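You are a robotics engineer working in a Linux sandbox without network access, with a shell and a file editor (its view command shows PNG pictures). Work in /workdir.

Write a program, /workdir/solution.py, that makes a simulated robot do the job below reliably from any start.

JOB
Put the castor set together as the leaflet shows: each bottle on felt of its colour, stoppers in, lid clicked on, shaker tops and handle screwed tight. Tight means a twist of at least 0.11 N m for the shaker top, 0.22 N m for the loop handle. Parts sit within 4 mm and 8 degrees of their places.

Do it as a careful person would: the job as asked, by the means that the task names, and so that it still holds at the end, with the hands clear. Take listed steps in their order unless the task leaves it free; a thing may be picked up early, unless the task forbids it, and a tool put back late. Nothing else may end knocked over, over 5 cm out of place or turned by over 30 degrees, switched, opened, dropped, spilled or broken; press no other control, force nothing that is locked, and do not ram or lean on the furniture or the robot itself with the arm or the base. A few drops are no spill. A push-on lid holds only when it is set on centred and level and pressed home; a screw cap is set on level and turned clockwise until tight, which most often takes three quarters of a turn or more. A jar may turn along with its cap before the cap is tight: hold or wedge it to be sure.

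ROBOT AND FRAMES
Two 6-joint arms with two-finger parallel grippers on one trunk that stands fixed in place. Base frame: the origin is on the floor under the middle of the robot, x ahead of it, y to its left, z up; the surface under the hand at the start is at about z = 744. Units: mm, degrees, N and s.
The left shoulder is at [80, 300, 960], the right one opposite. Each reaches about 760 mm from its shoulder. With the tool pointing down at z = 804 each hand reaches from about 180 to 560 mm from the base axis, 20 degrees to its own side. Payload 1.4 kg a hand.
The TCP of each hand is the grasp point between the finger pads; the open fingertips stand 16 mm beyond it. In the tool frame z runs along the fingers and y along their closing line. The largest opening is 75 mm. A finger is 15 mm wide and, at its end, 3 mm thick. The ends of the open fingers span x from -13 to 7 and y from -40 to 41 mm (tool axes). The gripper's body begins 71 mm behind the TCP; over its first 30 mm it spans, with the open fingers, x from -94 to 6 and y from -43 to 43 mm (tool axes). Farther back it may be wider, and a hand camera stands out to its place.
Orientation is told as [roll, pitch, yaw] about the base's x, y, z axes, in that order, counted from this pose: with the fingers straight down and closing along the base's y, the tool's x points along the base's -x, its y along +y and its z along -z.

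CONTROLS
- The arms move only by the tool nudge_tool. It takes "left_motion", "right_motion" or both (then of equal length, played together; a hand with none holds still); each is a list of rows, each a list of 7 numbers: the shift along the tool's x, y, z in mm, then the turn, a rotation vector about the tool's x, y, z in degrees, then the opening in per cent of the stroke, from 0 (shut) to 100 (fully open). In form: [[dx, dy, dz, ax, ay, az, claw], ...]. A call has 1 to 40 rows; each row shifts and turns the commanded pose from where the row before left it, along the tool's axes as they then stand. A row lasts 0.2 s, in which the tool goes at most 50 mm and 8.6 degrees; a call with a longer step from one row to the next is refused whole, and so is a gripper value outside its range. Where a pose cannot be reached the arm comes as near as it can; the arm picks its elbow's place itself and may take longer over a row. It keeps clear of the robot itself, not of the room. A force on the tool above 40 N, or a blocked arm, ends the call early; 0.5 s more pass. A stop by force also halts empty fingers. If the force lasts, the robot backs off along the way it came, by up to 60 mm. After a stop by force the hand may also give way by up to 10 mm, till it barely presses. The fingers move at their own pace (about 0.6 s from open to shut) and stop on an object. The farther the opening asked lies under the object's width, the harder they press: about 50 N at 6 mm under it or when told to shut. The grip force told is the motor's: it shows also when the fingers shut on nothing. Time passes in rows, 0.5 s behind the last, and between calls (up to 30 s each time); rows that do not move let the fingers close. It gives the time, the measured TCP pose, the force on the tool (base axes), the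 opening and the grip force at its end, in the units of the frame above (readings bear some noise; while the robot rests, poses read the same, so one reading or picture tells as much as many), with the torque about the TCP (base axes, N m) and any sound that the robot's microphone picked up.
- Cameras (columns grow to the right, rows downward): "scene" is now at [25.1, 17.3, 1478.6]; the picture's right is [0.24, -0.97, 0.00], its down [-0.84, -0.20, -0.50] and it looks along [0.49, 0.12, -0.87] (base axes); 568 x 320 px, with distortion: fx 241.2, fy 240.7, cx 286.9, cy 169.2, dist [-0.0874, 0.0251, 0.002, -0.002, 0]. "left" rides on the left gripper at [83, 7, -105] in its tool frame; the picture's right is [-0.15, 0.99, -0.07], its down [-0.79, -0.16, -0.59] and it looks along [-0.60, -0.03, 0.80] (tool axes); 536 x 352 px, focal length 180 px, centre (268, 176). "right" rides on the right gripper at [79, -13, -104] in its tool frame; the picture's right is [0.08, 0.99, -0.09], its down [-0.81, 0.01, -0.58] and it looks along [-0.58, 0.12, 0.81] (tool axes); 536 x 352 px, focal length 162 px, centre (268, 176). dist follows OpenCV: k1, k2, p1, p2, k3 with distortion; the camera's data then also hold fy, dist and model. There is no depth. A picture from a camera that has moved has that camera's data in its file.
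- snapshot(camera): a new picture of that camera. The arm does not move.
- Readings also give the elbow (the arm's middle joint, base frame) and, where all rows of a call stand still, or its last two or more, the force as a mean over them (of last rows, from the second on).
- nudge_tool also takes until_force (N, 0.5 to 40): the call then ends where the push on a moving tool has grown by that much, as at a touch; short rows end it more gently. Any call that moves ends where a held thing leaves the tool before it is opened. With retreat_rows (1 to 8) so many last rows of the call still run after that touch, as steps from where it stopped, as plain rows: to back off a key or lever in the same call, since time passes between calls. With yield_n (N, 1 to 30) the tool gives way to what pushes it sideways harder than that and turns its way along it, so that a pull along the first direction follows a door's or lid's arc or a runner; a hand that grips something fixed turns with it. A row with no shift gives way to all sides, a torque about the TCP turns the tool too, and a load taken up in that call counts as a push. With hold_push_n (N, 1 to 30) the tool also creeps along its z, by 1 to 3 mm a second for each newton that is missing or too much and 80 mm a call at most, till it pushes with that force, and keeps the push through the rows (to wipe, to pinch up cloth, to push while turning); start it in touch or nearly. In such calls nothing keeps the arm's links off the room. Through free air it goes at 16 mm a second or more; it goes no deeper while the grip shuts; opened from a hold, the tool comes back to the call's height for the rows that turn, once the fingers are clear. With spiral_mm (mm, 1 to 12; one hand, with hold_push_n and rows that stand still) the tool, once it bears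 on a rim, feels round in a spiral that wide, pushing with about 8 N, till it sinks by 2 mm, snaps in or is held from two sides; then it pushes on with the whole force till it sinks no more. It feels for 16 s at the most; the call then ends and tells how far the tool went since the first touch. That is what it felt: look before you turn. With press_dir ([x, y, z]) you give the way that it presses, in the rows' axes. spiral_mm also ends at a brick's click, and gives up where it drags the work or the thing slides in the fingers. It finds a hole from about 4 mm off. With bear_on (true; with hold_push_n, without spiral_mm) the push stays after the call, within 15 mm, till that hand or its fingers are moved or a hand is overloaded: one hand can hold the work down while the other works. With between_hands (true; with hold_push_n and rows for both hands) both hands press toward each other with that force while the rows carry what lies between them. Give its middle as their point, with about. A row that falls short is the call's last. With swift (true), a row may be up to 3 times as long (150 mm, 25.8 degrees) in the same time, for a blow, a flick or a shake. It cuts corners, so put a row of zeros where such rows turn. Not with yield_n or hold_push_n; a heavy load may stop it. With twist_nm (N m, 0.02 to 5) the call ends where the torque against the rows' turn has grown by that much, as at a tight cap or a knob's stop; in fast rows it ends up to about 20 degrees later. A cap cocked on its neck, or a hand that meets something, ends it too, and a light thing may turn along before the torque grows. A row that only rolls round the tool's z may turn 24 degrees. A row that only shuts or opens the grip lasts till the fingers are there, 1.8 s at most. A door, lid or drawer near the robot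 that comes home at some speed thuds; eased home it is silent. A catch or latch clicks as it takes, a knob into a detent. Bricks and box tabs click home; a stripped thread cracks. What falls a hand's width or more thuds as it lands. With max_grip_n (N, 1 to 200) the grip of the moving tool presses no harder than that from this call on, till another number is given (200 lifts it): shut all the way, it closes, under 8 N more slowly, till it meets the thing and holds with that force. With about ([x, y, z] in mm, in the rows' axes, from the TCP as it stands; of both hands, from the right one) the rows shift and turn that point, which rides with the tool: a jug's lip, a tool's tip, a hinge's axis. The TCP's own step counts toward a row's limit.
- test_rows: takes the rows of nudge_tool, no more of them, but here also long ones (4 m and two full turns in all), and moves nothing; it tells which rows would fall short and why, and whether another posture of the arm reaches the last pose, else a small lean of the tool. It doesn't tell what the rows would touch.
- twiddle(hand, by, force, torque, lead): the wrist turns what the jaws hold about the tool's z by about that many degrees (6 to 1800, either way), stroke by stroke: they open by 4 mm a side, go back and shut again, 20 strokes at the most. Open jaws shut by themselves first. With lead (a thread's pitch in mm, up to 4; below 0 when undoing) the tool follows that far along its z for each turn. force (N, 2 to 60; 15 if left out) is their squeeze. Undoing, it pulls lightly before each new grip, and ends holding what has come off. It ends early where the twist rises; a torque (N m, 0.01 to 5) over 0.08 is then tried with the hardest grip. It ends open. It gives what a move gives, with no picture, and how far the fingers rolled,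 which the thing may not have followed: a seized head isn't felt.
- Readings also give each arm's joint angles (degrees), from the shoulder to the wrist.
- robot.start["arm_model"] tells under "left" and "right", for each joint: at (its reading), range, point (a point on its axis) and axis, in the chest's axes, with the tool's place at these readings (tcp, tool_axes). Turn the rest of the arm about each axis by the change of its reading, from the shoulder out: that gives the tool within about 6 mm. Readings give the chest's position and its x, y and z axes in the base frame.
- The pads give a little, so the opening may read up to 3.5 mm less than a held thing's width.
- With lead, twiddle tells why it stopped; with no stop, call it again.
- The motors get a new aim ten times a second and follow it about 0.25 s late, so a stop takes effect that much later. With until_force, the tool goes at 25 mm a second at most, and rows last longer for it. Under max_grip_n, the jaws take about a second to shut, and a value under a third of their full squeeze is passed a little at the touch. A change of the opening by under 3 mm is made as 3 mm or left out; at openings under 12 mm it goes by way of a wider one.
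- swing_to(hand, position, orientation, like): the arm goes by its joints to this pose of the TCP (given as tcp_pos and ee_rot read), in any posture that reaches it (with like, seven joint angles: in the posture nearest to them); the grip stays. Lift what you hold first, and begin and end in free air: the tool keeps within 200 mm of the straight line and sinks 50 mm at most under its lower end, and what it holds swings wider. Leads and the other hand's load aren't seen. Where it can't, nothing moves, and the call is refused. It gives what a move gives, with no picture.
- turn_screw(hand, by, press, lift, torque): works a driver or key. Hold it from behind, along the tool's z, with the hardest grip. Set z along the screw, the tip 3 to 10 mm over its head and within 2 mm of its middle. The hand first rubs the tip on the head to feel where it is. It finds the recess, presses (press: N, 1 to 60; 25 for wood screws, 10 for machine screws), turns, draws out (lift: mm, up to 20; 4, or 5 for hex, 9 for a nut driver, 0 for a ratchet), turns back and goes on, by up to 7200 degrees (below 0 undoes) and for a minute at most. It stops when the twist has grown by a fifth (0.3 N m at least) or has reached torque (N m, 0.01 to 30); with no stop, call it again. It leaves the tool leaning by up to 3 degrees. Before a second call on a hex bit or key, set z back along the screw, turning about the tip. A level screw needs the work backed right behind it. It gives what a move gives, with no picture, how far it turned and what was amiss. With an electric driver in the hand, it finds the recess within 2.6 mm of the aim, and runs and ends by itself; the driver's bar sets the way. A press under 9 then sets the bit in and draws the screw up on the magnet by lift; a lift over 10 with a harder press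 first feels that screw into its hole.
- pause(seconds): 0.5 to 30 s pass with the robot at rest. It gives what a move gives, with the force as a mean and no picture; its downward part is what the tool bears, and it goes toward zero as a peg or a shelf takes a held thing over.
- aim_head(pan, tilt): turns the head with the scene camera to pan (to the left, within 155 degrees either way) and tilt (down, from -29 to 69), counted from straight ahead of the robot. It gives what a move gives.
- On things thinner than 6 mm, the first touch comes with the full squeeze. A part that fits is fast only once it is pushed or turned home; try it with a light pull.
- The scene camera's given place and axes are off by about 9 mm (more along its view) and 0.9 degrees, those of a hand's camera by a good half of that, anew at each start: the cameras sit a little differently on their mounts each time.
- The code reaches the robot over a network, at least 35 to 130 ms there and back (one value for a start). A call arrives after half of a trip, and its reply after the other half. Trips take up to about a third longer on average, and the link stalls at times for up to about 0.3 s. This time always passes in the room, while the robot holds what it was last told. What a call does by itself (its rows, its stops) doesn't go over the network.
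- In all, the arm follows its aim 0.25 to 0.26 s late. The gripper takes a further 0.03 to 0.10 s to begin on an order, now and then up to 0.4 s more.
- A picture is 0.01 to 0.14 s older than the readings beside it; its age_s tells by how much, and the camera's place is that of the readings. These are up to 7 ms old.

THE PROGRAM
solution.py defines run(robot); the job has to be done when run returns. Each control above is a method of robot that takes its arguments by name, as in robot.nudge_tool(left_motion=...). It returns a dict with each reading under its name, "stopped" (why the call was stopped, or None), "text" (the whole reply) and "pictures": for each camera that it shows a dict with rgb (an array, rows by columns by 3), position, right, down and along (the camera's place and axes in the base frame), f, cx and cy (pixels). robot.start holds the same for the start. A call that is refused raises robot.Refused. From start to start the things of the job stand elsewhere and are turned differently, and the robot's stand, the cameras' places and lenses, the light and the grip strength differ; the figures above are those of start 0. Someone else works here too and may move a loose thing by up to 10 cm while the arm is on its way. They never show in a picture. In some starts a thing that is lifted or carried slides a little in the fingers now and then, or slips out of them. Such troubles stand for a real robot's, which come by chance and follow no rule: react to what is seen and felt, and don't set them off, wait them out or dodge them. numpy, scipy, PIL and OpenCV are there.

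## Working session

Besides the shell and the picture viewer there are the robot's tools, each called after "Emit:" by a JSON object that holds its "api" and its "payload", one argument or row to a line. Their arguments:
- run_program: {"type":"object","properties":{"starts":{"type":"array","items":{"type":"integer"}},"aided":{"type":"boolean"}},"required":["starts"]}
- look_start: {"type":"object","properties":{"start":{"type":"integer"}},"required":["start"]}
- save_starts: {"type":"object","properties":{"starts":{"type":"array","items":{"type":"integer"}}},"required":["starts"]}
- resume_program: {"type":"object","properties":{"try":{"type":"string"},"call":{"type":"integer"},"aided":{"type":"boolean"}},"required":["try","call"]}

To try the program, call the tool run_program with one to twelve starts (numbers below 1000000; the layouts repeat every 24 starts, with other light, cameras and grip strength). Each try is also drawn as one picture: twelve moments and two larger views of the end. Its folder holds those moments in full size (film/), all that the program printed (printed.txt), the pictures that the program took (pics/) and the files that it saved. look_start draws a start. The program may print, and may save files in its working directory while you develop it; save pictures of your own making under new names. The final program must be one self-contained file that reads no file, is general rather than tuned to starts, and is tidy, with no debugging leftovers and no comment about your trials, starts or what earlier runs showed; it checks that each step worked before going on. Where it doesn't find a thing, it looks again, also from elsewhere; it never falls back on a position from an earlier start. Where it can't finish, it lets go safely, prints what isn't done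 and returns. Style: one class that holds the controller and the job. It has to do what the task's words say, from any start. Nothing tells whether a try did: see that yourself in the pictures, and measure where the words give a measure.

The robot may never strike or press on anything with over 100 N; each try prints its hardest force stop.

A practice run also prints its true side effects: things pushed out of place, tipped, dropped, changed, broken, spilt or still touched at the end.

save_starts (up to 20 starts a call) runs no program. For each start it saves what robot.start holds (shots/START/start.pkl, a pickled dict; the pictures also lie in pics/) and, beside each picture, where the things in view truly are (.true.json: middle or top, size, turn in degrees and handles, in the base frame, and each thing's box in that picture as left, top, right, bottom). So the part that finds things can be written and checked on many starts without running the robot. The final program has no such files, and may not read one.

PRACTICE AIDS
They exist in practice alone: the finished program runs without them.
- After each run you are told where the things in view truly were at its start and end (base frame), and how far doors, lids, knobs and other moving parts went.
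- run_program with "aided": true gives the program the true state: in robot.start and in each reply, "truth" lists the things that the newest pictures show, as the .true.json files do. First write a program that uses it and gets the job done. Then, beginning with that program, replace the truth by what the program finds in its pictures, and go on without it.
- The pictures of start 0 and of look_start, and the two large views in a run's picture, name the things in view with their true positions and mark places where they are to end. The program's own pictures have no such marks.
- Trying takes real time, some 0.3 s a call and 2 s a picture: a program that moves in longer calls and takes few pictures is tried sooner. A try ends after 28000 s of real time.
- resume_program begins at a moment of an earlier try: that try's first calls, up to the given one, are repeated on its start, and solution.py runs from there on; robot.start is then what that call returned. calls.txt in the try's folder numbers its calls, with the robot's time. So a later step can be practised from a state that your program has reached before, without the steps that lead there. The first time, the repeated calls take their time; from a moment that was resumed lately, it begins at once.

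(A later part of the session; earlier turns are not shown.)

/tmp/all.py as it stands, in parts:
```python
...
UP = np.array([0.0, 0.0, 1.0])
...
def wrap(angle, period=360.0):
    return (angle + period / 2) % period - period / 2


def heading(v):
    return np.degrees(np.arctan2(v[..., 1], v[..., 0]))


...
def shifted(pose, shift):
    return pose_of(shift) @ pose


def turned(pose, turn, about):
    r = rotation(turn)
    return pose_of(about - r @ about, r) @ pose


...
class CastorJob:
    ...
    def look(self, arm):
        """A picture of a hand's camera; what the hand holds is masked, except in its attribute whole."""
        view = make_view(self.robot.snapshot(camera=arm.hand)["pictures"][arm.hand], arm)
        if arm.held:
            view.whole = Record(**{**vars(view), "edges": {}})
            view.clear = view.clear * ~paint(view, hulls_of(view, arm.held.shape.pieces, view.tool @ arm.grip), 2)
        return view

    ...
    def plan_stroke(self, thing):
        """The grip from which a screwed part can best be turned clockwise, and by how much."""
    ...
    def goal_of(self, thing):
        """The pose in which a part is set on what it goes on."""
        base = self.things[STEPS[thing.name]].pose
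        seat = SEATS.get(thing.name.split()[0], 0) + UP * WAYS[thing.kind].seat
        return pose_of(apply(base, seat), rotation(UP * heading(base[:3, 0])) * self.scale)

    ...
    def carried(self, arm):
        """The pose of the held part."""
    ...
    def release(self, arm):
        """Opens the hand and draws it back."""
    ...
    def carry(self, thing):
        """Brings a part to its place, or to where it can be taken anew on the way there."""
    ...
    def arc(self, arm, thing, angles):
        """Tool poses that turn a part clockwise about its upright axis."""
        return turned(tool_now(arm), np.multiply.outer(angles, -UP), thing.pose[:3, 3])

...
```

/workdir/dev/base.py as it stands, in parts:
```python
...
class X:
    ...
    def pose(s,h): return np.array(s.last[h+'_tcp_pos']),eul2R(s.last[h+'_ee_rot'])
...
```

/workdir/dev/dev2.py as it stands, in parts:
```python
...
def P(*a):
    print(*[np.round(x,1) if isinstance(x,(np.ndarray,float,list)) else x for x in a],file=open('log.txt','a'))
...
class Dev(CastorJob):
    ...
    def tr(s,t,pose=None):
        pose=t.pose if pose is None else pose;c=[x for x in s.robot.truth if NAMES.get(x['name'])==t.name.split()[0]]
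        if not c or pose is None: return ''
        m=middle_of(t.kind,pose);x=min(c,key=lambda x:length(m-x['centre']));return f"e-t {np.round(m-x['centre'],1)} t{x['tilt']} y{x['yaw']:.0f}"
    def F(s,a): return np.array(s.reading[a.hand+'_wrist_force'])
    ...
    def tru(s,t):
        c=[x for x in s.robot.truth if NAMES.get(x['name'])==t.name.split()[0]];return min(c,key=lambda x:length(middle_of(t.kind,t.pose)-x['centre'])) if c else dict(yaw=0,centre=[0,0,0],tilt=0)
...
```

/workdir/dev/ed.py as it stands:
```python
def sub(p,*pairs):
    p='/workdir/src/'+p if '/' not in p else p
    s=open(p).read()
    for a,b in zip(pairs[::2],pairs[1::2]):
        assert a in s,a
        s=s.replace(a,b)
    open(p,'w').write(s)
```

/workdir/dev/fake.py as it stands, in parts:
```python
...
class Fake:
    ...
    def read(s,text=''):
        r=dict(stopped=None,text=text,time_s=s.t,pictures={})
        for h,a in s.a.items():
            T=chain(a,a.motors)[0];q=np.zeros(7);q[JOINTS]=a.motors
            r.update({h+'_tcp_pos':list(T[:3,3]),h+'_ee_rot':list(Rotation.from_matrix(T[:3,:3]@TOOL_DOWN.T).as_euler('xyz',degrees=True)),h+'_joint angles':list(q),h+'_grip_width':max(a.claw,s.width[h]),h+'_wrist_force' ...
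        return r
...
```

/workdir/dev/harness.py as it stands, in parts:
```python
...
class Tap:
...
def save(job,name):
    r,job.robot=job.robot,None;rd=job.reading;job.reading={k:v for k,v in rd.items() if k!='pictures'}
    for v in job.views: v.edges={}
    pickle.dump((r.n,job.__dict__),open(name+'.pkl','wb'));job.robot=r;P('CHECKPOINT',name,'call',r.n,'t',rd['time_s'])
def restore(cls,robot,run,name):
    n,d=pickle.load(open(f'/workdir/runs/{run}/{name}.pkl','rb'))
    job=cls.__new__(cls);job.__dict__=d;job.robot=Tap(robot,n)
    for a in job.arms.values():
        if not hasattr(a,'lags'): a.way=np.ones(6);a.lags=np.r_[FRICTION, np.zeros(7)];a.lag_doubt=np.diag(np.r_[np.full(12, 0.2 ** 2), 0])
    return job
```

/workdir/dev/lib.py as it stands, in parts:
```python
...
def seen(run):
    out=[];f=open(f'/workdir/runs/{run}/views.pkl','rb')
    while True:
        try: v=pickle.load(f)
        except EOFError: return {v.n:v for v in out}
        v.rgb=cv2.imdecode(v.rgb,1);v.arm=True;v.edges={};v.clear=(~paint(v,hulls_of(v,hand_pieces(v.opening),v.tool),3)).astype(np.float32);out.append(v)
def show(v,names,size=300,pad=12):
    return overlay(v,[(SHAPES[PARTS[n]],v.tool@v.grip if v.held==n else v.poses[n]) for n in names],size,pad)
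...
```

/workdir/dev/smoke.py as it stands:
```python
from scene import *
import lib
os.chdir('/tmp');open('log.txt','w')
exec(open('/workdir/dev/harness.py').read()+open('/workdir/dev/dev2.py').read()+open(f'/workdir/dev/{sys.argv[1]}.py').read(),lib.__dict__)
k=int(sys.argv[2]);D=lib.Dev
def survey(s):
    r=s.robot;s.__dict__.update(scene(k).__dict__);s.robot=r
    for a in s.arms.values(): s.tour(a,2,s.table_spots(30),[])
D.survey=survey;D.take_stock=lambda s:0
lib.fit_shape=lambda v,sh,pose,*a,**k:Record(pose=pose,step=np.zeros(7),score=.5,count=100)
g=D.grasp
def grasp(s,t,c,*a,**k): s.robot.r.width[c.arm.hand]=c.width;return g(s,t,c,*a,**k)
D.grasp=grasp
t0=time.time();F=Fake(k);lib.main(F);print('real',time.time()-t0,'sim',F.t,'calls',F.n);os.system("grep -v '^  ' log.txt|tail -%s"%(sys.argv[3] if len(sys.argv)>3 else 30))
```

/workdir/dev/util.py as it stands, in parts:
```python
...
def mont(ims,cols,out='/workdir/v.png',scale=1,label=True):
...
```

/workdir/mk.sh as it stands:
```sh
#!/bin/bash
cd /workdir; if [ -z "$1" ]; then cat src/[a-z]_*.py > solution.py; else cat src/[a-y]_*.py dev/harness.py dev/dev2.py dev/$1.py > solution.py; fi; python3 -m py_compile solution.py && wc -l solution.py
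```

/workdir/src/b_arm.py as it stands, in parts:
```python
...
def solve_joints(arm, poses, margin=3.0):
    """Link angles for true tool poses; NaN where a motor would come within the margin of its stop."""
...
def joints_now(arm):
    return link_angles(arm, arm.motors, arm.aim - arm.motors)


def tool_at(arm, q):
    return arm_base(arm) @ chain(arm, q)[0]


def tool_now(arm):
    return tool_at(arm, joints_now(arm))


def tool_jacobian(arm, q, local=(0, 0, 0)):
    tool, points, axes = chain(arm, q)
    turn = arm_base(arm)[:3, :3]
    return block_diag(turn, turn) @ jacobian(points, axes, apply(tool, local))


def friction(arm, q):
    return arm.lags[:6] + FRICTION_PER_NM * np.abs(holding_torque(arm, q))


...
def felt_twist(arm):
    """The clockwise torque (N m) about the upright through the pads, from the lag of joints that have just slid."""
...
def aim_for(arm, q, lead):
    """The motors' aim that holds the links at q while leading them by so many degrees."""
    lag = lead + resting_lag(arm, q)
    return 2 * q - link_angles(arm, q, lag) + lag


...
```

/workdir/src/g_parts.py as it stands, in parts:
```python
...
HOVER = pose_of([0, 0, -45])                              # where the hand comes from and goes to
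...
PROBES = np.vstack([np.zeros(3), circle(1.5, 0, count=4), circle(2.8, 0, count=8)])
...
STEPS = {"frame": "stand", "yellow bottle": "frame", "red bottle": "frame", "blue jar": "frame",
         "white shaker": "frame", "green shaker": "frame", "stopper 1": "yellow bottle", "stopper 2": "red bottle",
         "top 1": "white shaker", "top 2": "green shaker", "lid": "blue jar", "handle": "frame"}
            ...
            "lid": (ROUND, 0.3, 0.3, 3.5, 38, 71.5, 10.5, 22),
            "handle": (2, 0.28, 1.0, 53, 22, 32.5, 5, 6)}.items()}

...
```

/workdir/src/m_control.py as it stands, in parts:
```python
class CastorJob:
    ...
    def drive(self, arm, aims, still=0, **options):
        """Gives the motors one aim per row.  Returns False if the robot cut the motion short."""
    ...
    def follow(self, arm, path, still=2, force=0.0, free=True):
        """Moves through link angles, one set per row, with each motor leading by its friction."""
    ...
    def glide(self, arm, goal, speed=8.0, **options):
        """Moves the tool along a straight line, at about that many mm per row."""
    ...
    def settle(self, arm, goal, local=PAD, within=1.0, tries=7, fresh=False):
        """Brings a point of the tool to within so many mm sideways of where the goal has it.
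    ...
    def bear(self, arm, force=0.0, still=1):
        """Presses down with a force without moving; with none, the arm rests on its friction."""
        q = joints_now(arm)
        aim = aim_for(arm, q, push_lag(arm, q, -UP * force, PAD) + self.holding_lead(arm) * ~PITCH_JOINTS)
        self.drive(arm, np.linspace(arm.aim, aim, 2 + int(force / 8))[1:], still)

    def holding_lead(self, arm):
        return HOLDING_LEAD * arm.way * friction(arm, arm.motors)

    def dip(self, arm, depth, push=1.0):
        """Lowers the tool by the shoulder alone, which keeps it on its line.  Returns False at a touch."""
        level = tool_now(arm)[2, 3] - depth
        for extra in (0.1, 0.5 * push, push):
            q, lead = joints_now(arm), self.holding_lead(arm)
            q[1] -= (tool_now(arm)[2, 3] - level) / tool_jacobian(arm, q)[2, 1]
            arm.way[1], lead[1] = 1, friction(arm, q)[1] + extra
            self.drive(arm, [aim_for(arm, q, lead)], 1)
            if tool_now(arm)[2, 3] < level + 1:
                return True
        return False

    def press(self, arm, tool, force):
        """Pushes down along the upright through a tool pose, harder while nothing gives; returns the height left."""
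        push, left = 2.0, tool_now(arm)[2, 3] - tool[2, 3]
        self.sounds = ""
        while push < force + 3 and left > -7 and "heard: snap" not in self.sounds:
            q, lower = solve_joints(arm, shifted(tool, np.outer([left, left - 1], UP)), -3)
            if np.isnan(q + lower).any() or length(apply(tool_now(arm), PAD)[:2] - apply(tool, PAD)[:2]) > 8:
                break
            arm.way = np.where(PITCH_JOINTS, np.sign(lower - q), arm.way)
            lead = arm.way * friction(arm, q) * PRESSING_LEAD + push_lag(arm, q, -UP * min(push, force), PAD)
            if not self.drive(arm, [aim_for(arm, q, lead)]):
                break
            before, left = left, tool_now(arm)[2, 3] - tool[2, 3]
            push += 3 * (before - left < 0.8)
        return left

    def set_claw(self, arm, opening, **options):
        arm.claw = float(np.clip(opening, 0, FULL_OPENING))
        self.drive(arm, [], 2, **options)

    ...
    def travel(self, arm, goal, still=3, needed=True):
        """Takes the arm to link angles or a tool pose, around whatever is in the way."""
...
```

```bash
cd /workdir; ls dev; cat dev/scene.py dev/lib.py dev/e14.py dev/a34.py dev/ed.py; cat dev/e15s.py | head -5
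```

```text
H.pkl
a1.py
a10.py
a11.py
a12.py
a13.py
a14.py
a15.py
a16.py
a17.py
a18.py
a19.py
a2.py
a20.py
a21.py
a22.py
a23.py
a24.py
a25.py
a26.py
a27.py
a28.py
a29.py
a3.py
a30.py
a31.py
a32.py
a33.py
a34.py
a4.py
a5.py
a6.py
a7.py
a8.py
a9.py
base.py
dev2.py
devhead.py
e1.py
e10.py
e11.py
e12.py
e13.py
e14.py
e15.py
e15s.py
e2.py
e3.py
e4.py
e5.py
e6.py
e7.py
e8.py
e9.py
ed.py
fake.py
harness.py
lib.py
scene.py
sfm.py
sfm6.pkl
smoke.py
sv
t.py
util.py
v10b.pkl
v6.pkl
from fake import *
def scene(k):
    s=CastorJob(Fake(k));T=truth(k);st=T[0];s.scale=st['size'][0]/180;s.table=st['foot_top_z'][0]
    if os.path.exists(f'/workdir/dev/sv/d{k}.pkl'):
        d=pickle.load(open(f'/workdir/dev/sv/d{k}.pkl','rb'));s.leaflet,s.back,s.scenery=d['leaflet'],d['back'],d['scenery']
    else:
        d=None;foot=vec(max(760,st['centre'][0]+230),st['centre'][1],s.table);s.leaflet=foot+box((-230,230),(-10,315),(-4,0))@np.array([[0,1,0],[.4,0,.92],[-.92,0,.4]]);s.back=vec(-1,0,0,30-foot[0]);s.scenery=np.vstack([s.scenery,skin_of([s.leaflet],5)])
    for t in T:
        n=NAMES.get(t['name']);c=[x for x in s.things.values() if x.name.split()[0]==n and x.pose is None]
        if not c: continue
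        x=c[0];x.pose=pose_of([*t['centre'][:2],t['foot_top_z'][0]],rotation(UP*(t['yaw']+dict(stand=54,frame=-18).get(n,0)))*s.scale)
        if n=='handle':
            R=rotation(UP*t['yaw'])@rotation([t['tilt'],0,0])*s.scale;x.pose=pose_of(t['centre']-R@UP*69,R)
            if d: x.pose=shifted(d['things']['handle'].pose,t['centre']-apply(d['things']['handle'].pose,UP*69))
    return s
def tilt(P): return round(np.degrees(np.arctan2(-P[2,0],-P[2,2])))
from util import *
import time,os
_src=''.join(open(f).read() for f in sorted(glob.glob('/workdir/src/[a-y]_*.py')));open('/tmp/all.py','w').write(_src);exec(compile(_src,'/tmp/all.py','exec'))
np.set_printoptions(suppress=True,linewidth=200,precision=2)
def plane(v,o,ex,ey,xr,yr,px,grid=10,gam=.8):
    X,Y=np.meshgrid(np.arange(xr[0],xr[1],1/px),np.arange(yr[1],yr[0],-1/px))
    uv=project(v,o+X[...,None]*ex+Y[...,None]*ey).astype(np.float32)
    im=(255*(cv2.remap(v.rgb,uv,None,cv2.INTER_CUBIC)/255)**gam).astype(np.uint8)
    if grid:
      for x in np.arange(-300,300,grid):
        for y in np.arange(-300,300,grid): cv2.circle(im,(int(round((x-xr[0])*px)),int(round((yr[1]-y)*px))),1,(0,255,255) if x%50 and y%50 else (255,0,255),-1)
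    return im
def side(v,o,s,xr,yr,px,grid=10):
    d=unit((o-v.pose[:3,3])*[1,1,0]);return plane(v,o,np.cross(d,UP)*s,UP*s,xr,yr,px,grid)
def overlay(v,items,size=300,pad=12,others=()):
    P=[project(v,outline(v,sh,po,[h for t in others for h in hulls_of(v,t.shape.pieces,t.pose)])[0]) for sh,po in items]
    A=np.vstack(P)
    if len(A)==0: return np.zeros((size,size,3),np.uint8)
    c=(A.max(0)+A.min(0))/2;k=size/(np.ptp(A,axis=0).max()+2*pad)
    sg=-1 if v.arm else 1
    im=cv2.warpAffine(v.rgb,np.c_[np.eye(2)*k*sg,size/2-sg*k*c],(size,size),flags=cv2.INTER_CUBIC);im=(255*(im/255)**.8).astype(np.uint8)
    for p,col in zip(P,[(0,255,255),(255,0,255),(255,255,0),(0,255,0)]*5):
        u=np.clip(np.round((p-c)*k*sg+size/2).astype(int),0,size-2);im[u[:,1],u[:,0]]=col;im[u[:,1],u[:,0]+1]=col
    return im
sys.path.insert(0,'/workdir');from tr import truth
NAMES={'castor stand':'stand','bottle frame':'frame','red vinegar bottle':'red','yellow oil bottle':'yellow','green pepper shaker':'green','white salt shaker':'white','blue mustard jar':'blue','glass stopper':'stopper','shaker top':'top','mustard lid':'lid','loop handle':'handle','stopper holder':'holder'}
KIND=dict(red='bottle',yellow='bottle',green='shaker',white='shaker',blue='jar')
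def job(path,name='cal'):
    n,d=pickle.load(open(glob.glob(f'/workdir/runs/{path}/{name}.pkl')[-1],'rb'));s=CastorJob.__new__(CastorJob);s.__dict__=d;return s
SV=(1,3,10,15,2,5,7,14,20,22,23)
def sv(k):
    s=CastorJob.__new__(CastorJob);s.__dict__=pickle.load(open(f'/workdir/dev/sv/{k}.pkl','rb'));return s
def merged(V,pose,ex,ey,o,xr,yr,px,n=5,grid=10):
    o=apply(pose,o);return np.mean([plane(v,o,pose[:3,:3]@ex,pose[:3,:3]@ey,xr,yr,px,grid) for v in best_views(V,o,n)],0).astype(np.uint8)
def seen(run):
    out=[];f=open(f'/workdir/runs/{run}/views.pkl','rb')
    while True:
        try: v=pickle.load(f)
        except EOFError: return {v.n:v for v in out}
        v.rgb=cv2.imdecode(v.rgb,1);v.arm=True;v.edges={};v.clear=(~paint(v,hulls_of(v,hand_pieces(v.opening),v.tool),3)).astype(np.float32);out.append(v)
def show(v,names,size=300,pad=12):
    return overlay(v,[(SHAPES[PARTS[n]],v.tool@v.grip if v.held==n else v.poses[n]) for n in names],size,pad)
def tilt(P): return round(np.degrees(np.arctan2(-P[2,0],-P[2,2])))
def main(robot):
    s=Dev(Tap(robot));t0=time.time();s.survey();V=list(s.views);s.take_stock()
    P('stock',s.scale*100,s.table,[t.name for t in s.things.values() if t.pose is None].__repr__(),time.process_time());s.views=V;save(s,'cal');s.views=[];del V
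    s.things['stand'].done=True
    for n in STEPS:
        t=s.things[n]
        for i in range(4):
            try:
                if t.pose is None: s.search(min(s.arms.values(),key=lambda a:length(a.points[0]-t.last_seen)),t);P(' found',s.tr(t))
                s.carry(t)
                if length((t.pose-s.goal_of(t))[:3,3])<8: t.done=True;P('  => ',(t.pose-s.goal_of(t))[:3,3]);break
            except RuntimeError as e:
                P('ERR',e,s.robot.n)
                if t.pose is not None: save(s,'fail');return
        else: save(s,'fail');return
        if n in('green shaker','stopper 2','lid','handle'): save(s,n.split()[0])
from scene import *
for k in map(int,sys.argv[2:]):
    s=scene(k);t0=time.time();out=[];st=s.things['stand'];d=min((a.points[0]-st.pose[:3,3])*[1,1,0] for a in [min(s.arms.values(),key=lambda a:length((a.points[0]-st.pose[:3,3])[:2]))])
    st.pose=shifted(st.pose,unit(d)*np.clip(length(d)-470,0,float(sys.argv[1])))
    for n in STEPS:
        t=s.things[n];g=s.goal_of(t);o=n[0]+':'
        try:
            for i in range(4):
                if t.pose is None: o+='?';break
                a,b,p=s.plan_carry(t,g);o+='%s%d%s'%(a.arm.hand[0],tilt(a.tool),'!%d'%a.cost if a.cost>12 else '')+('/%d'%tilt(b.tool) if n=='handle' else '');t.pose=p
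                if p is g: o+='(%d)'%b.cost if b.cost>8 else '';break
                o+='>'
        except RuntimeError: o+='FAIL'
        t.pose=g
        if t.kind in('top','handle'):
          try:
            for i in range(1+2*(n=='handle')):
                p=s.plan_stroke(t);o+='[%s%d %d]'%(p.arm.hand[0],tilt(p.tool),p.turn);t.pose=t.pose@spins(-p.turn)
          except RuntimeError: o+='[FAIL]'
        out.append(o)
    print(k,round(length(d)),*[o for o in out if len(o)>5 or o[-2] in '456'],round(time.time()-t0))
def sub(p,*pairs):
    p='/workdir/src/'+p if '/' not in p else p
    s=open(p).read()
    for a,b in zip(pairs[::2],pairs[1::2]):
        assert a in s,a
        s=s.replace(a,b)
    open(p,'w').write(s)
def main(robot):
    s=Dev(Tap(robot));s.survey()
    for n in list(STEPS)[:6]: s.things[n].pose=s.goal_of(s.things[n])
    for n in list(STEPS)[6:]:
        t=s.things[n];t.shape=SHAPES[t.kind]
```

```bash
cd /workdir/dev && export OPENBLAS_NUM_THREADS=1 && cat fake.py && sed -i 's/^g=D.grasp/lib.support=lambda *a:.5\ng=D.grasp/' smoke.py && timeout 500 python3 smoke.py e15s 0 8; cd .. && ./mk.sh e15
```

```text
from lib import *
class Fake:
    Refused=ValueError
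    def __init__(s,k):
        s.start=pickle.load(open(f'/workdir/shots/{k}/start.pkl','rb'));s.a={h:make_arm(s.start,h) for h in HANDS};s.t=0;s.n=0;s.width={h:0 for h in HANDS};s.truth=[]
    def read(s,text=''):
        r=dict(stopped=None,text=text,time_s=s.t,pictures={})
        for h,a in s.a.items():
            T=chain(a,a.motors)[0];q=np.zeros(7);q[JOINTS]=a.motors
            r.update({h+'_tcp_pos':list(T[:3,3]),h+'_ee_rot':list(Rotation.from_matrix(T[:3,:3]@TOOL_DOWN.T).as_euler('xyz',degrees=True)),h+'_joint angles':list(q),h+'_grip_width':max(a.claw,s.width[h]),h+'_wrist_force':[0,0,0],h+'_mean force':[0,0,0],h+'_wrist_torque':[0,0,0],h+'_grip_force':0})
        return r
    def nudge_tool(s,**k):
        s.n+=1;text=''
        for h,a in s.a.items():
            R=np.array(k.get(h+'_motion',[]))
            if not len(R): continue
            assert len(R)<=40 and np.isfinite(R).all() and length(R[:,:3]).max()<=50 and length(R[:,3:6]).max()<=8.6 and 0<=R[:,6].min() and R[:,6].max()<=100
            C=[]
            for r in R: a.command=a.command@pose_of(r[:3],rotation(r[3:6]));C.append(a.command);s.t+=.2;a.claw=r[6]*.75
            a.limits[2,0]=15
            for q in solve_joints(a,np.array(C),0):
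                if np.isnan(q[0]): text='out of reach';print('FAKE out of reach');break
                f=friction(a,q);a.motors=np.clip(a.motors,q-f,q+f)
        s.t+=.6;return s.read(text)
    def swing_to(s,hand,**k): s.n+=1;a=s.a[hand];a.command=chain(a,a.motors)[0];return s.read()
    def pause(s,seconds): s.n+=1;s.t+=seconds;return s.read()
    def snapshot(s,camera): s.n+=1;s.t+=.1;return dict(pictures={camera:s.start['pictures'][camera]},text='',stopped=None)
if __name__=='__main__':
    W=job('020_start10').W;calibrate=lambda *a:(W,np.zeros(48))
    s=CastorJob(Fake(10));import lib;lib.calibrate=calibrate;s.survey();print(len(s.views),s.robot.t)
    sp=spread(WORK_AREA,80,744);print(sum(sight(v.tool,sp) for v in s.views).reshape(8,-1).round(1)[::-1,::-1])
TOP 2 left 10 10 cost 5.4 4.5  call 100 t 212.8
LID left 20 20 cost 5.6 4.5  call 131 t 283.1
CHECKPOINT lid call 161 t 348.2
HANDLE left -32 60 cost 16.7 5.5  call 161 t 348.2
CHECKPOINT handle call 191 t 425.1
 stroke handle left 40 120.0 8.2 191
 stroke handle left 40 90.0 55.2 206
CHECKPOINT end call 219 t 475.6
real 61.67469310760498 sim 475.59999999998746 calls 219
1801 solution.py
```

Emit:
{"api": "resume_program", "payload": {
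  "try": "023_start0",
  "call": 340,
  "aided": true
}}

```text
start 0: the program ran to its end; ended at 1401 s after 365 calls; force stops 0; side effects: castor handle is still touched; picture: runs/026_start0/film.png
truly, at the start (base frame, mm): castor stand middle [485.0, 175.0, 788.0], turned 105.0 degrees; bottle frame middle [377.0, -186.0, 759.0], turned 10.0 degrees; red vinegar bottle middle [384.0, 407.0, 800.0], turned 62.0 degrees; yellow oil bottle middle [278.0, 338.0, 800.0], turned -9.0 degrees; green pepper shaker middle [431.0, 451.0, 792.0], turned 131.0 degrees; white salt shaker middle [252.0, 416.0, 792.0], turned 66.0 degrees; blue mustard jar middle [616.0, 405.0, 788.0], turned -3.0 degrees; glass stopper middle [642.0, -122.0, 767.0], turned 47.0 degrees; glass stopper middle [503.0, -217.0, 767.0], turned -47.0 degrees; shaker top middle [411.0, -61.0, 756.0], turned 122.0 degrees; shaker top middle [324.0, -51.0, 756.0], turned -51.0 degrees; mustard lid middle [336.0, 132.0, 761.0], turned -24.0 degrees; loop handle middle [619.0, -1.0, 755.0], turned -53.0 degrees; stopper holder middle [605.0, -198.0, 759.0], turned -52.0 degrees
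truly, at the end (base frame, mm): castor stand middle [485.0, 175.0, 788.0], turned 105.0 degrees; bottle frame middle [488.0, 171.0, 808.0], turned 33.0 degrees; red vinegar bottle middle [430.0, 196.0, 817.0], turned 30.0 degrees; yellow oil bottle middle [487.0, 234.0, 817.0], turned -26.0 degrees; green pepper shaker middle [541.0, 192.0, 809.0], turned 83.0 degrees; white salt shaker middle [448.0, 130.0, 809.0], turned -16.0 degrees; blue mustard jar middle [518.0, 127.0, 805.0], turned -34.0 degrees; glass stopper middle [430.0, 196.0, 880.0], turned 74.0 degrees; glass stopper middle [487.0, 234.0, 880.0], turned -4.0 degrees; shaker top middle [448.0, 130.0, 866.0], turned 31.0 degrees; shaker top middle [541.0, 192.0, 866.0], turned -83.0 degrees; mustard lid middle [518.0, 127.0, 856.0], turned -20.0 degrees; loop handle middle [495.0, 171.0, 906.0], turned 58.0 degrees; leaflet middle [786.0, 94.0, 876.0], turned -85.0 degrees; stopper holder middle [605.0, -198.0, 759.0], turned -52.0 degrees
```

```bash
cd /workdir && sed -n '/^LID/,$p' runs/026_start0/log.txt | cut -c1-420; grep -n 'CHECKPOINT\|ERR\|!!' runs/026_start0/log.txt | cut -c1-200
```

```text
LID left 20 20 cost 5.9 4.6  call 505 t 1057.6
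   TRUTH off mustard lid 86 [317. 216. 761.] 0 call 509
  fit 511 lid 3 LOST [-0.  -0.2  0.8] 25 5 e-t [ 18.3 -84.    0.8] t0 y-18
ERR the lid is not where it was 511
 found lid e-t [-1.1 -0.   0.8] t0 y-18 522
LID left 20 20 cost 5.4 4.6  call 522 t 1102.4
  fit 528 lid 3  [-0.8  0.5  0.5] 54 57 e-t [-1.9  0.5  1.3] t0 y-18
  held 536 [ 0.4  0.5 -0.2 -1. ] 37 40.0 e-t [-0.6  0.6  1.2] t0 y-18
  held 543 [ 0.9  0.4 -1.4  2.3] 40 40.0 e-t [-0.5  1.6  1.2] t0 y-20
  fit 543 blue jar 3  [-1.6 -0.5  0.1] 38 41 e-t [-0.6  2.7 -0.2] t0 y-34
  dip 553 True 6.5 9.4 [-4.5  2.6 -0.6] settled [ 0.8 -0.1  0.5]
   !! 562 None left joints allow a turn about the tool's z of: [120.0, -110.0] | heard: snap | stops so far: 1
  press -1,-1,2.0:8 -0,-1,1.8:8 0,-1,1.6:13 -0,-2,1.2:14 -0,-2,1.0:17 -0,-2,0.8:18 -1,-2,-0.6:21 0,-2,0.0:22 -0,-3,0.7:24 40.0
  fit 568 lid 2  [ 0.6 -0.4  2.5] 60 900 e-t [0.  2.3 2. ] t0 y-20
  =>  [ 0.6 -0.4  2.5]
CHECKPOINT lid call 568 t 1194.1
HANDLE left -32 60 cost 14.5 5.5  call 568 t 1194.1
  fit 574 handle 3  [ 0.   0.1  0.  -0.   0.1  0.5] 46 61 e-t [ 0.6  2.4 -0.5] t92 y-53
  held 583 [-2.2 -0.2  0.1  0.7] 42 21.7 e-t [-0.5  1.1 -0.2] t92 y-52
  held 590 [-0.7  0.2 -0.8  1.1] 20 21.7 e-t [-1.3  1.5  1.9] t1 y58
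  fit 590 frame 3  [-0.8 -0.3 -0.2  0.   0.  -0.7] 31 31 e-t [-4.4  6.6  0.2] t0 y33
  dip 597 False 7.1 5.0 [-8.3  2.8  4.7] settled [ 0.2 -0.3 -0.1]
  press 0,-1,3.7:6 0,-1,3.7:8 0,-2,3.7:8 21.7
  dip 607 False 6.7 4.4 [-9.5  2.8  4.4] settled [0.6 0.4 0.4]
  press -1,-1,4.0:6 -1,0,4.0:6 -1,-1,3.8:9 21.7
  dip 618 False 7.6 5.2 [-7.6  2.2  3.7] settled [ 0.5 -0.2 -0.6]
  press -0,-3,4.2:4 -0,-3,4.1:7 0,-2,4.0:8 21.7
  dip 627 False 7.5 5.3 [-10.1   4.1   5. ] settled [ 0.5 -0.3 -0.5]
  press 2,-0,3.7:7 2,-0,4.0:9 1,-1,4.0:9 21.7
  dip 636 False 6.1 3.7 [-9.2  3.3  4.6] settled [ 0.2 -0.3  0.9]
  press 0,1,4.1:5 0,1,3.8:7 -0,0,3.7:9 21.7
  dip 649 False 7.4 2.4 [-4.   1.4  1.9] settled [ 0.5  0.3 -0.3]
  press 21.7
  dip 656 False 6.6 1.3 [-5.   2.4  2.6] settled [-0.2  0.   0.3]
  press 5,-2,7.2:2 6,-1,7.6:5 5,-2,7.5:4 21.7
  dip 665 False 7.7 2.3 [-5.5  1.6  2.8] settled [-0.   0.  -0.7]
  press 7,-2,7.3:3 6,-3,7.4:5 6,-3,7.3:6 21.7
  dip 675 False 6.9 3.3 [-4.4  1.8  1.8] settled [ 0.1 -0.4  0.2]
  press 21.7
  dip 681 False 7.1 3.2 [-3.9  2.2  1.7] settled [ 0.  -0.5 -0. ]
  press 21.7
  dip 687 False 6.9 3.0 [-4.9  1.4  2.8] settled [ 0.1 -0.4  0.1]
  press 21.7
  dip 693 False 7.6 3.6 [-4.   1.3  1.5] settled [-0.1  0.3 -0.6]
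  press 21.7
  dip 704 False 6.9 3.0 [-6.4  3.   3.7] settled [-0.2  0.6  0.1]
  press 21.7
ERR the handle does not go into its seat 705
CHECKPOINT fail call 705 t 1400.5
16:   !! 424 stopped in row 1 (right hand): the arm was blocked; the commanded pose is now the measured one right joints allow a turn about the tool's z of: [110.0, -130.0] | stops so far: 1 | stopped
20:CHECKPOINT stopper call 432 t 892.1
42:ERR the lid is not where it was 511
50:   !! 562 None left joints allow a turn about the tool's z of: [120.0, -110.0] | heard: snap | stops so far: 1
54:CHECKPOINT lid call 568 t 1194.1
86:ERR the handle does not go into its seat 705
87:CHECKPOINT fail call 705 t 1400.5
```

View /workdir/runs/026_start0/film.png

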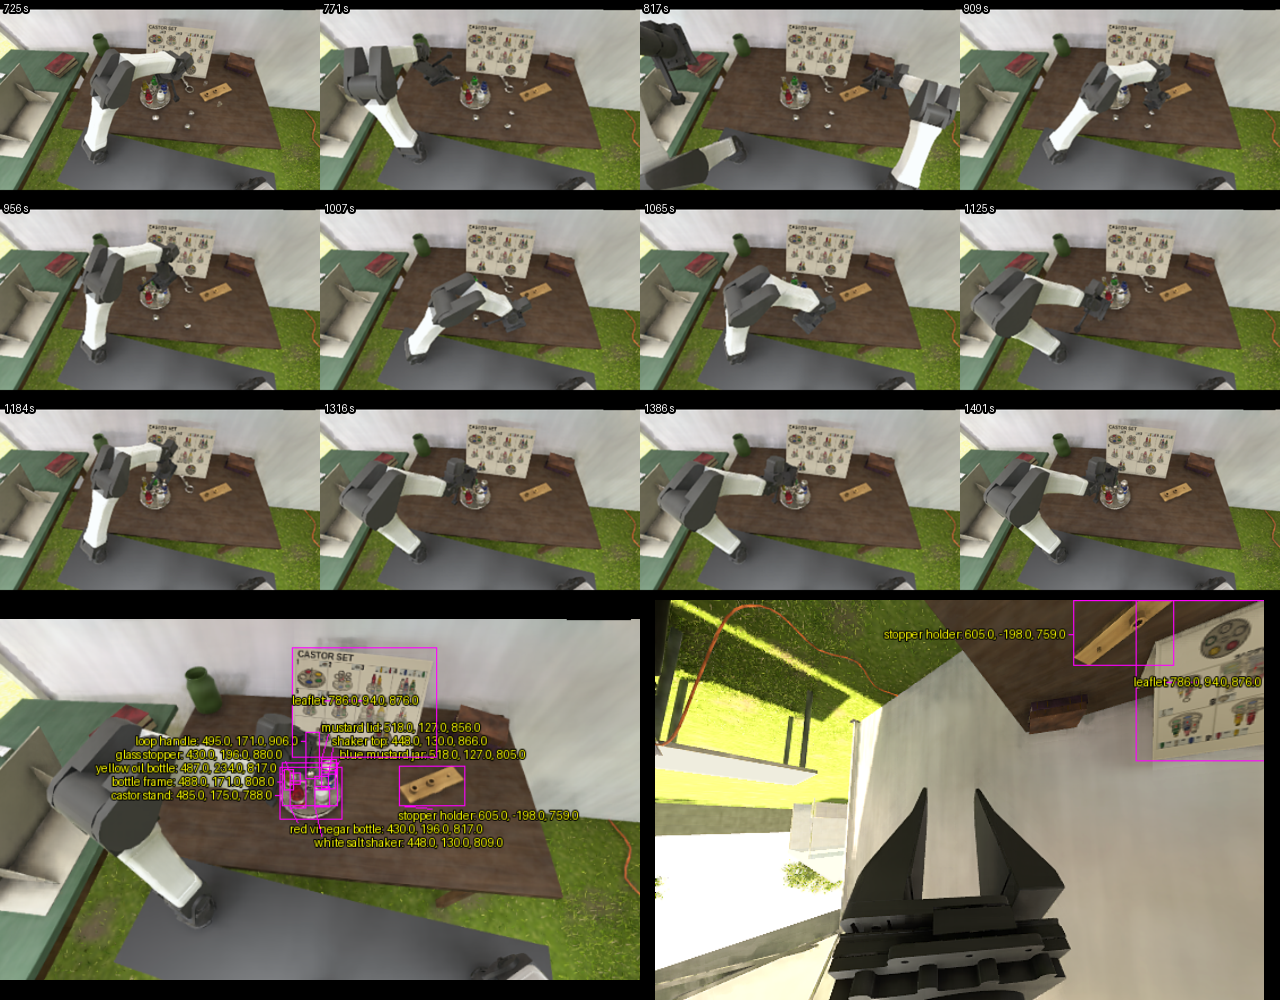

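```bash
cd /workdir/dev && export OPENBLAS_NUM_THREADS=1 && cat > t.py <<'E'
from lib import *
V=seen('026_start0');ks=[k for k in V if k>568];print(ks)
ims=[]
for k in ks:
    v=V[k];ims.append(show(v,['handle'] if k<585 else ['frame'],400,5))
mont(ims,4)
for k in ks:
    print(k,[(x['name'],x['centre'],x['size'],x['tilt'],x['foot_top_z']) for x in V[k].truth if 'handle' in x['name'] or 'stand' in x['name']])
E
python3 t.py; ls ../runs/026_start0 ../runs/026_start0/film; grep -n '' ../runs/026_start0/calls.txt | sed -n '588,660p' | cut -c1-160 | head -20
```

```text
[570, 572, 574, 583, 585, 588, 590]
570 [('castor stand', [485.0, 175.0, 788.0], [194.0, 194.0, 89.0], 0, [744.0, 833.0]), ('loop handle', [619.0, -1.0, 755.0], [57.0, 26.0, 149.0], 92, [739.0, 770.0])]
572 [('castor stand', [485.0, 175.0, 788.0], [194.0, 194.0, 89.0], 0, [744.0, 833.0]), ('loop handle', [619.0, -1.0, 755.0], [57.0, 26.0, 149.0], 92, [739.0, 770.0])]
574 [('castor stand', [485.0, 175.0, 788.0], [194.0, 194.0, 89.0], 0, [744.0, 833.0]), ('loop handle', [619.0, -1.0, 755.0], [57.0, 26.0, 149.0], 92, [739.0, 770.0])]
583 [('castor stand', [485.0, 175.0, 788.0], [194.0, 194.0, 89.0], 0, [744.0, 833.0]), ('loop handle', [622.0, -1.0, 789.0], [57.0, 26.0, 149.0], 92, [772.0, 805.0])]
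585 [('castor stand', [485.0, 175.0, 788.0], [194.0, 194.0, 89.0], 0, [744.0, 833.0]), ('loop handle', [459.0, 132.0, 927.0], [57.0, 26.0, 149.0], 70, [883.0, 971.0])]
588 [('castor stand', [485.0, 175.0, 788.0], [194.0, 194.0, 89.0], 0, [744.0, 833.0]), ('loop handle', [360.0, 121.0, 925.0], [57.0, 26.0, 149.0], 10, [849.0, 1001.0])]
590 [('castor stand', [485.0, 175.0, 788.0], [194.0, 194.0, 89.0], 0, [744.0, 833.0]), ('loop handle', [487.0, 177.0, 925.0], [57.0, 26.0, 149.0], 1, [850.0, 1000.0])]
../runs/026_start0:
calls.txt
fail.pkl
film
film.png
lid.pkl
log.txt
pics
printed.txt
solution.py
stopper.pkl
views.pkl

../runs/026_start0/film:
00_725s.png
01_771s.png
02_817s.png
03_909s.png
04_956s.png
05_1007s.png
06_1065s.png
07_1125s.png
08_1184s.png
09_1316s.png
10_1386s.png
11_1401s.png
588:588 1251.1 s snapshot
589:589 1258.9 s nudge_tool
590:590 1259.0 s snapshot
591:591 1261.5 s nudge_tool
592:592 1263.3 s nudge_tool
593:593 1265.1 s nudge_tool
594:594 1266.8 s nudge_tool
595:595 1267.8 s nudge_tool
596:596 1268.7 s nudge_tool
597:597 1269.7 s nudge_tool
598:598 1270.5 s nudge_tool
599:599 1271.3 s nudge_tool
600:600 1272.0 s nudge_tool
601:601 1273.2 s nudge_tool
602:602 1274.8 s nudge_tool
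603:603 1276.5 s nudge_tool
604:604 1278.3 s nudge_tool
605:605 1279.2 s nudge_tool
606:606 1280.2 s nudge_tool
607:607 1281.2 s nudge_tool
```

View /workdir/v.png

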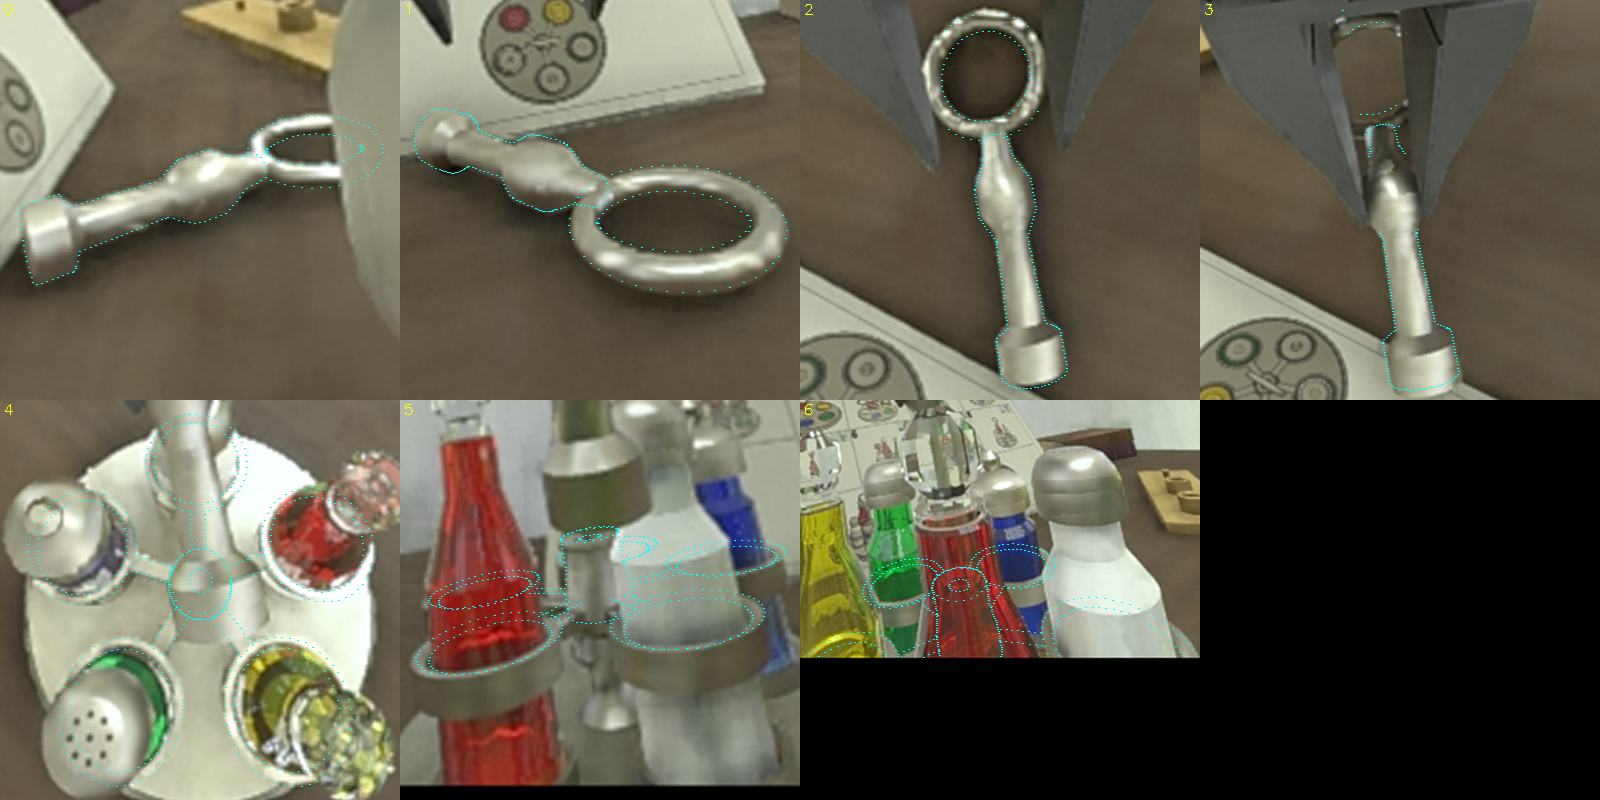

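```bash
cd /workdir && sed -n '1,38p' runs/026_start0/log.txt | cut -c1-520
```

```text
STOPPER 1 left 50 50 cost 5.4 5.5  call 340 t 725.2
  fit 346 stopper 1 3  [-0.9  1.  -1.4] 32 41 e-t [ 1.   1.6 -0.2] t0 y-47
  held 353 [ 0.5  0.3  0.8 -0.9] 42 22.3 e-t [1.9 1.2 0.1] t1 y-47
  held 359 [-0.1  0.2  1.4  0.2] 23 22.3 e-t [-1.3  1.3  0.1] t0 y-4
  fit 359 yellow bottle 3  [-1.1 -1.1 -1.6] 46 53 e-t [-0.7  1.5 -0.8] t0 y-26
  dip 362 True 6.5 8.2 [-4.3  0.9  0.2] settled [0.3 0.3 0.5]
  press -1,0,10.3:4 -0,-0,9.9:7 -1,-1,6.7:10 -0,-1,6.3:11 -0,-1,5.9:14 1,-2,3.4:16 0,-2,3.1:17 -1,-2,-1.0:17 -1,-1,-3.8:20 -1,-1,-4.9:21 -1,-1,-5.1:22 -1,-2,-5.0:26 -1,-1,-5.3:26 22.3
  fit 381 stopper 1 2  [0.5 0.3 0.5] 18 14 e-t [-0.2  1.8  0.9] t0 y-4
  =>  [0.5 0.3 0.5]
STOPPER 2 right 50 50 cost 4.8 5.5  call 381 t 803.4
  fit 388 stopper 2 3  [ 1.   0.2 -1.9] 35 32 e-t [ 1.8  2.  -0.3] t0 y47
  held 395 [ 1.1  0.   0.6 -0.5] 28 22.3 e-t [ 1.6  1.8 -0.7] t0 y47
  held 401 [ 1.   0.7 -0.2 -1. ] 36 22.3 e-t [-1.2  0.6  0.4] t0 y75
  fit 401 red bottle 3  [-3.1 -0.1  0.4] 39 42 e-t [-3.9  0.9  0. ] t0 y30
  dip 410 True 6.3 7.5 [-4.5 -6.6 -0.4] settled [0.7 0.6 0.8]
   !! 424 stopped in row 1 (right hand): the arm was blocked; the commanded pose is now the measured one right joints allow a turn about the tool's z of: [110.0, -130.0] | stops so far: 1 | stopped in row 1 (right hand): the arm was blocked; the commanded pose is now the measured one
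  press 0,0,11.3:5 1,0,10.5:6 1,0,10.5:8 1,1,8.8:9 1,1,8.7:10 1,1,6.7:13 1,1,5.6:13 1,1,5.2:13 1,1,1.5:16 1,1,1.3:18 1,1,3.7:22 1,1,-2.1:22 1,1,-2.0:24 2,-0,0.0:1 22.3
  fit 432 stopper 2 2  [ 1.6 -0.1 -0.1] 35 31 e-t [-1.3  0.8  1. ] t0 y74
  =>  [ 1.6 -0.1 -0.1]
CHECKPOINT stopper call 432 t 892.1
TOP 1 left 10 10 cost 5.2 4.5  call 432 t 892.1
  fit 439 top 1 3  [-0.2  0.6  0.2] 49 61 e-t [-0.1  0.9  0.9] t0 y122
  held 446 [-1.5  0.5  2.3 -1.8] 56 32.5 e-t [0.1 1.8 1. ] t0 y122
  held 452 [-0.9  0.3  1.9 -0.9] 36 32.5 e-t [-1.4  1.6  1. ] t1 y134
  fit 452 white shaker 3  [-0.5 -0.6 -1.1] 58 55 e-t [-1.2  1.1  0.5] t0 y-11
  dip 460 True 6.7 6.1 [-2.6  2.3 -0.3] settled [0.6 0.1 0.3]
  press -1,0,1.7:5 -1,-0,1.5:7 -1,-1,1.0:12 32.5
  fit 470 top 1 2  [ 0.2 -0.2  0.3] 46 39 e-t [-1.   1.  -0.4] t0 y31
  =>  [ 0.2 -0.2  0.3]
TOP 2 left 20 20 cost 5.5 4.6  call 470 t 983.2
  fit 476 top 2 3  [0.2 0.3 0.7] 44 53 e-t [ 0.5 -0.1  1. ] t0 y-51
  held 484 [-1.5  0.3  1.9 -1.8] 59 32.9 e-t [0.3 0.8 0.3] t0 y-51
  held 490 [-0.8  0.3  0.8 -1.7] 59 32.9 e-t [-1.   2.   1.1] t0 y-7
  fit 490 green shaker 3  [-1.6 -1.3  1. ] 52 46 e-t [-0.3  2.4  0.4] t0 y85
  dip 495 True 7.2 7.2 [-6.   1.4  0.3] settled [ 0.5  0.2 -0.2]
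  press -1,-0,1.2:6 -1,-1,1.0:10 -1,-0,0.6:12 32.9
  fit 505 top 2 2  [ 0.4 -3.3  0.2] 50 48 e-t [ 0.2 -1.8 -0.6] t0 y-83
  =>  [ 0.4 -3.3  0.2]
```

```bash
cd /workdir/dev && export OPENBLAS_NUM_THREADS=1 && cat > t.py <<'E'
from ed import sub
s=open('/workdir/src/m_control.py').read();i=s.index('    def dip(');j=s.index('    def press(')
sub('m_control.py',s[i:j],'''    def dip(self, arm, depth):
        """Lowers the tool by the shoulder alone, which keeps it on its line."""
        q, lead = joints_now(arm), self.holding_lead(arm)
        rate = tool_jacobian(arm, q)[2, 1]
        q[1] -= depth / rate
        for extra in (0.1, 0.5, 1.0):
            arm.way[1], lead[1] = 1, friction(arm, q)[1] + extra
            if not self.drive(arm, [aim_for(arm, q, lead)], 1) or (joints_now(arm)[1] - q[1]) * rate < 1:
                break

''')
sub('g_parts.py','"handle": (2, 0.28, 1.0, 53, 22, 32.5, 5, 6)','"handle": (2, 0.28, 1.0, 53, 22, 34.2, 3.3, 5)')
E
python3 t.py; cat > e16.py <<'E'

DATA=[]
def rec(s,a,t,tag):
    x=s.tru(t);b=s.tru(s.things[STEPS[t.name] if t.kind=='top' else 'stand']);w=felt_twist(a)
    DATA.append(dict(tag=tag,arm=pickle.loads(pickle.dumps(Record(**{**vars(a),'held':None}))),x=x,b=b,F=s.F(a),M=s.reading[a.hand+'_wrist_torque'],pose=t.pose.copy()));pickle.dump(DATA,open('data.pkl','wb'))
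    return w,'%.2f/%.2f o%.0f y%d,%d z%d'%(w,s.reading[a.hand+'_wrist_torque'][2],a.opening,x['yaw'],b['yaw'],x['centre'][2])
class D2(Dev):
    def probe(s,arm,tool,depth,force):
        q=solve_joints(arm,shifted(tool,UP*depth),-3);q[1]+=3.5/tool_jacobian(arm,q)[2,1];above=tool_at(arm,q)
        s.glide(arm,shifted(above,UP*4),5);s.settle(arm,above,arm.grip[:3,3],0.6,fresh=True);s.dip(arm,tool_now(arm)[2,3]-tool[2,3]-depth+2.5);r=s.press(arm,tool,force);s.bear(arm);P('   probe',r,s.tr(arm.held,s.carried(arm)));return r
    def insert(s,arm,tool,depth):
        rim=s.probe(arm,shifted(tool,5*tool[:3,1]),depth,3)
        for o in PROBES[:5]:
            if s.probe(arm,shifted(tool,o+UP*(rim-depth)),depth,3)<depth/2: return
        raise RuntimeError('no seat')
    def start_thread(s,arm,t):
        h=heading(tool_now(arm)[:3,1]);super().start_thread(arm,t);P('   turned',heading(tool_now(arm)[:3,1])-h,rec(s,arm,t,'start')[1],s.tr(t,s.carried(arm)))
        T=tool_now(arm);s.glide(arm,shifted(T,UP*20),4,free=False);P('   tug',(tool_now(arm)-T)[:3,3],s.F(arm),s.tr(t,s.carried(arm)));up=(tool_now(arm)-T)[2,3];s.glide(arm,T,4,free=False)
        if up>10: raise RuntimeError('not engaged')
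    def close_on(s,t,p,force):
        a=p.arm;a.claw=min(p.width+15,75);s.travel(a,p.tool@HOVER);s.look(a);s.glide(a,p.tool,6);s.settle(a,p.tool,within=1.5,tries=3);s.bear(a,still=0)
        if hasattr(s.robot.r,'width'): s.robot.r.width[a.hand]=p.width
        s.set_claw(a,0,max_grip_n=force)
def strokes(s,t,n,force,press,chunk,stop):
    for k in range(n):
        p=s.plan_stroke(t);a=p.arm;s.close_on(t,p,force);T=s.arc(a,t,np.arange(0,p.turn+1,3.75));out=[];big=0
        for i in range(1,len(T),chunk):
            s.follow(a,solve_joints(a,T[i:i+chunk],-3),1,press(k),False);w,o=rec(s,a,t,(t.name,k,press(k)));big+=w>.35;out.append(o)
            if stop and (big>1 or w>.6): break
        turn=wrap(heading(T[0][:3,1])-heading(tool_now(a)[:3,1])-100)+100
        P('   ',press(k),turn,' | '.join(out));t.pose=turned(t.pose,-UP*turn,t.pose[:3,3]);t.pose[2,3]=max(t.pose[2,3]-1.8*turn/360,s.goal_of(t)[2,3]-(5.5 if t.kind=='top' else 7));s.release(a);P('      yaw',heading(t.pose[:3,0]),s.tr(t))
        if stop and (big>1 or w>.6):
            stop-=1
            if not stop: break
def body(s):
    strokes(s,s.things['top 1'],8,200,lambda k:15,12,0)
    t=s.things['handle']
    try: s.carry(t)
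    except RuntimeError as e: P('ERR',e);save(s,'fail');return
    save(s,'handle');strokes(s,t,24,25,lambda k:2,6,2);save(s,'end')
def main(robot): body(restore(D2,robot,'026_start0','lid'))
E
(cat e16.py; cat <<'E'
def main(robot):
    s=D2(Tap(robot));s.survey()
    for n in list(STEPS)[:11]: s.things[n].pose=s.goal_of(s.things[n])
    D2.start_thread=Dev.start_thread;i=D2.insert
    def ins(*a):
        try: i(*a)
        except RuntimeError: pass
    D2.insert=ins;body(s)
E
) > e16s.py; timeout 550 python3 smoke.py e16s 0 8; cd .. && ./mk.sh e16
```

```text
 stroke handle left 40 90.0 55.2 359
 stroke handle left 40 90.0 8.2 371
 stroke handle left 40 90.0 55.2 383
 stroke handle left 40 90.0 8.2 395
 stroke handle left 40 90.0 55.2 407
 stroke handle left 40 90.0 8.2 419
 stroke handle left 40 90.0 55.2 431
CHECKPOINT end call 443 t 921.5
real 96.57493090629578 sim 921.5000000000574 calls 443
1816 solution.py
```

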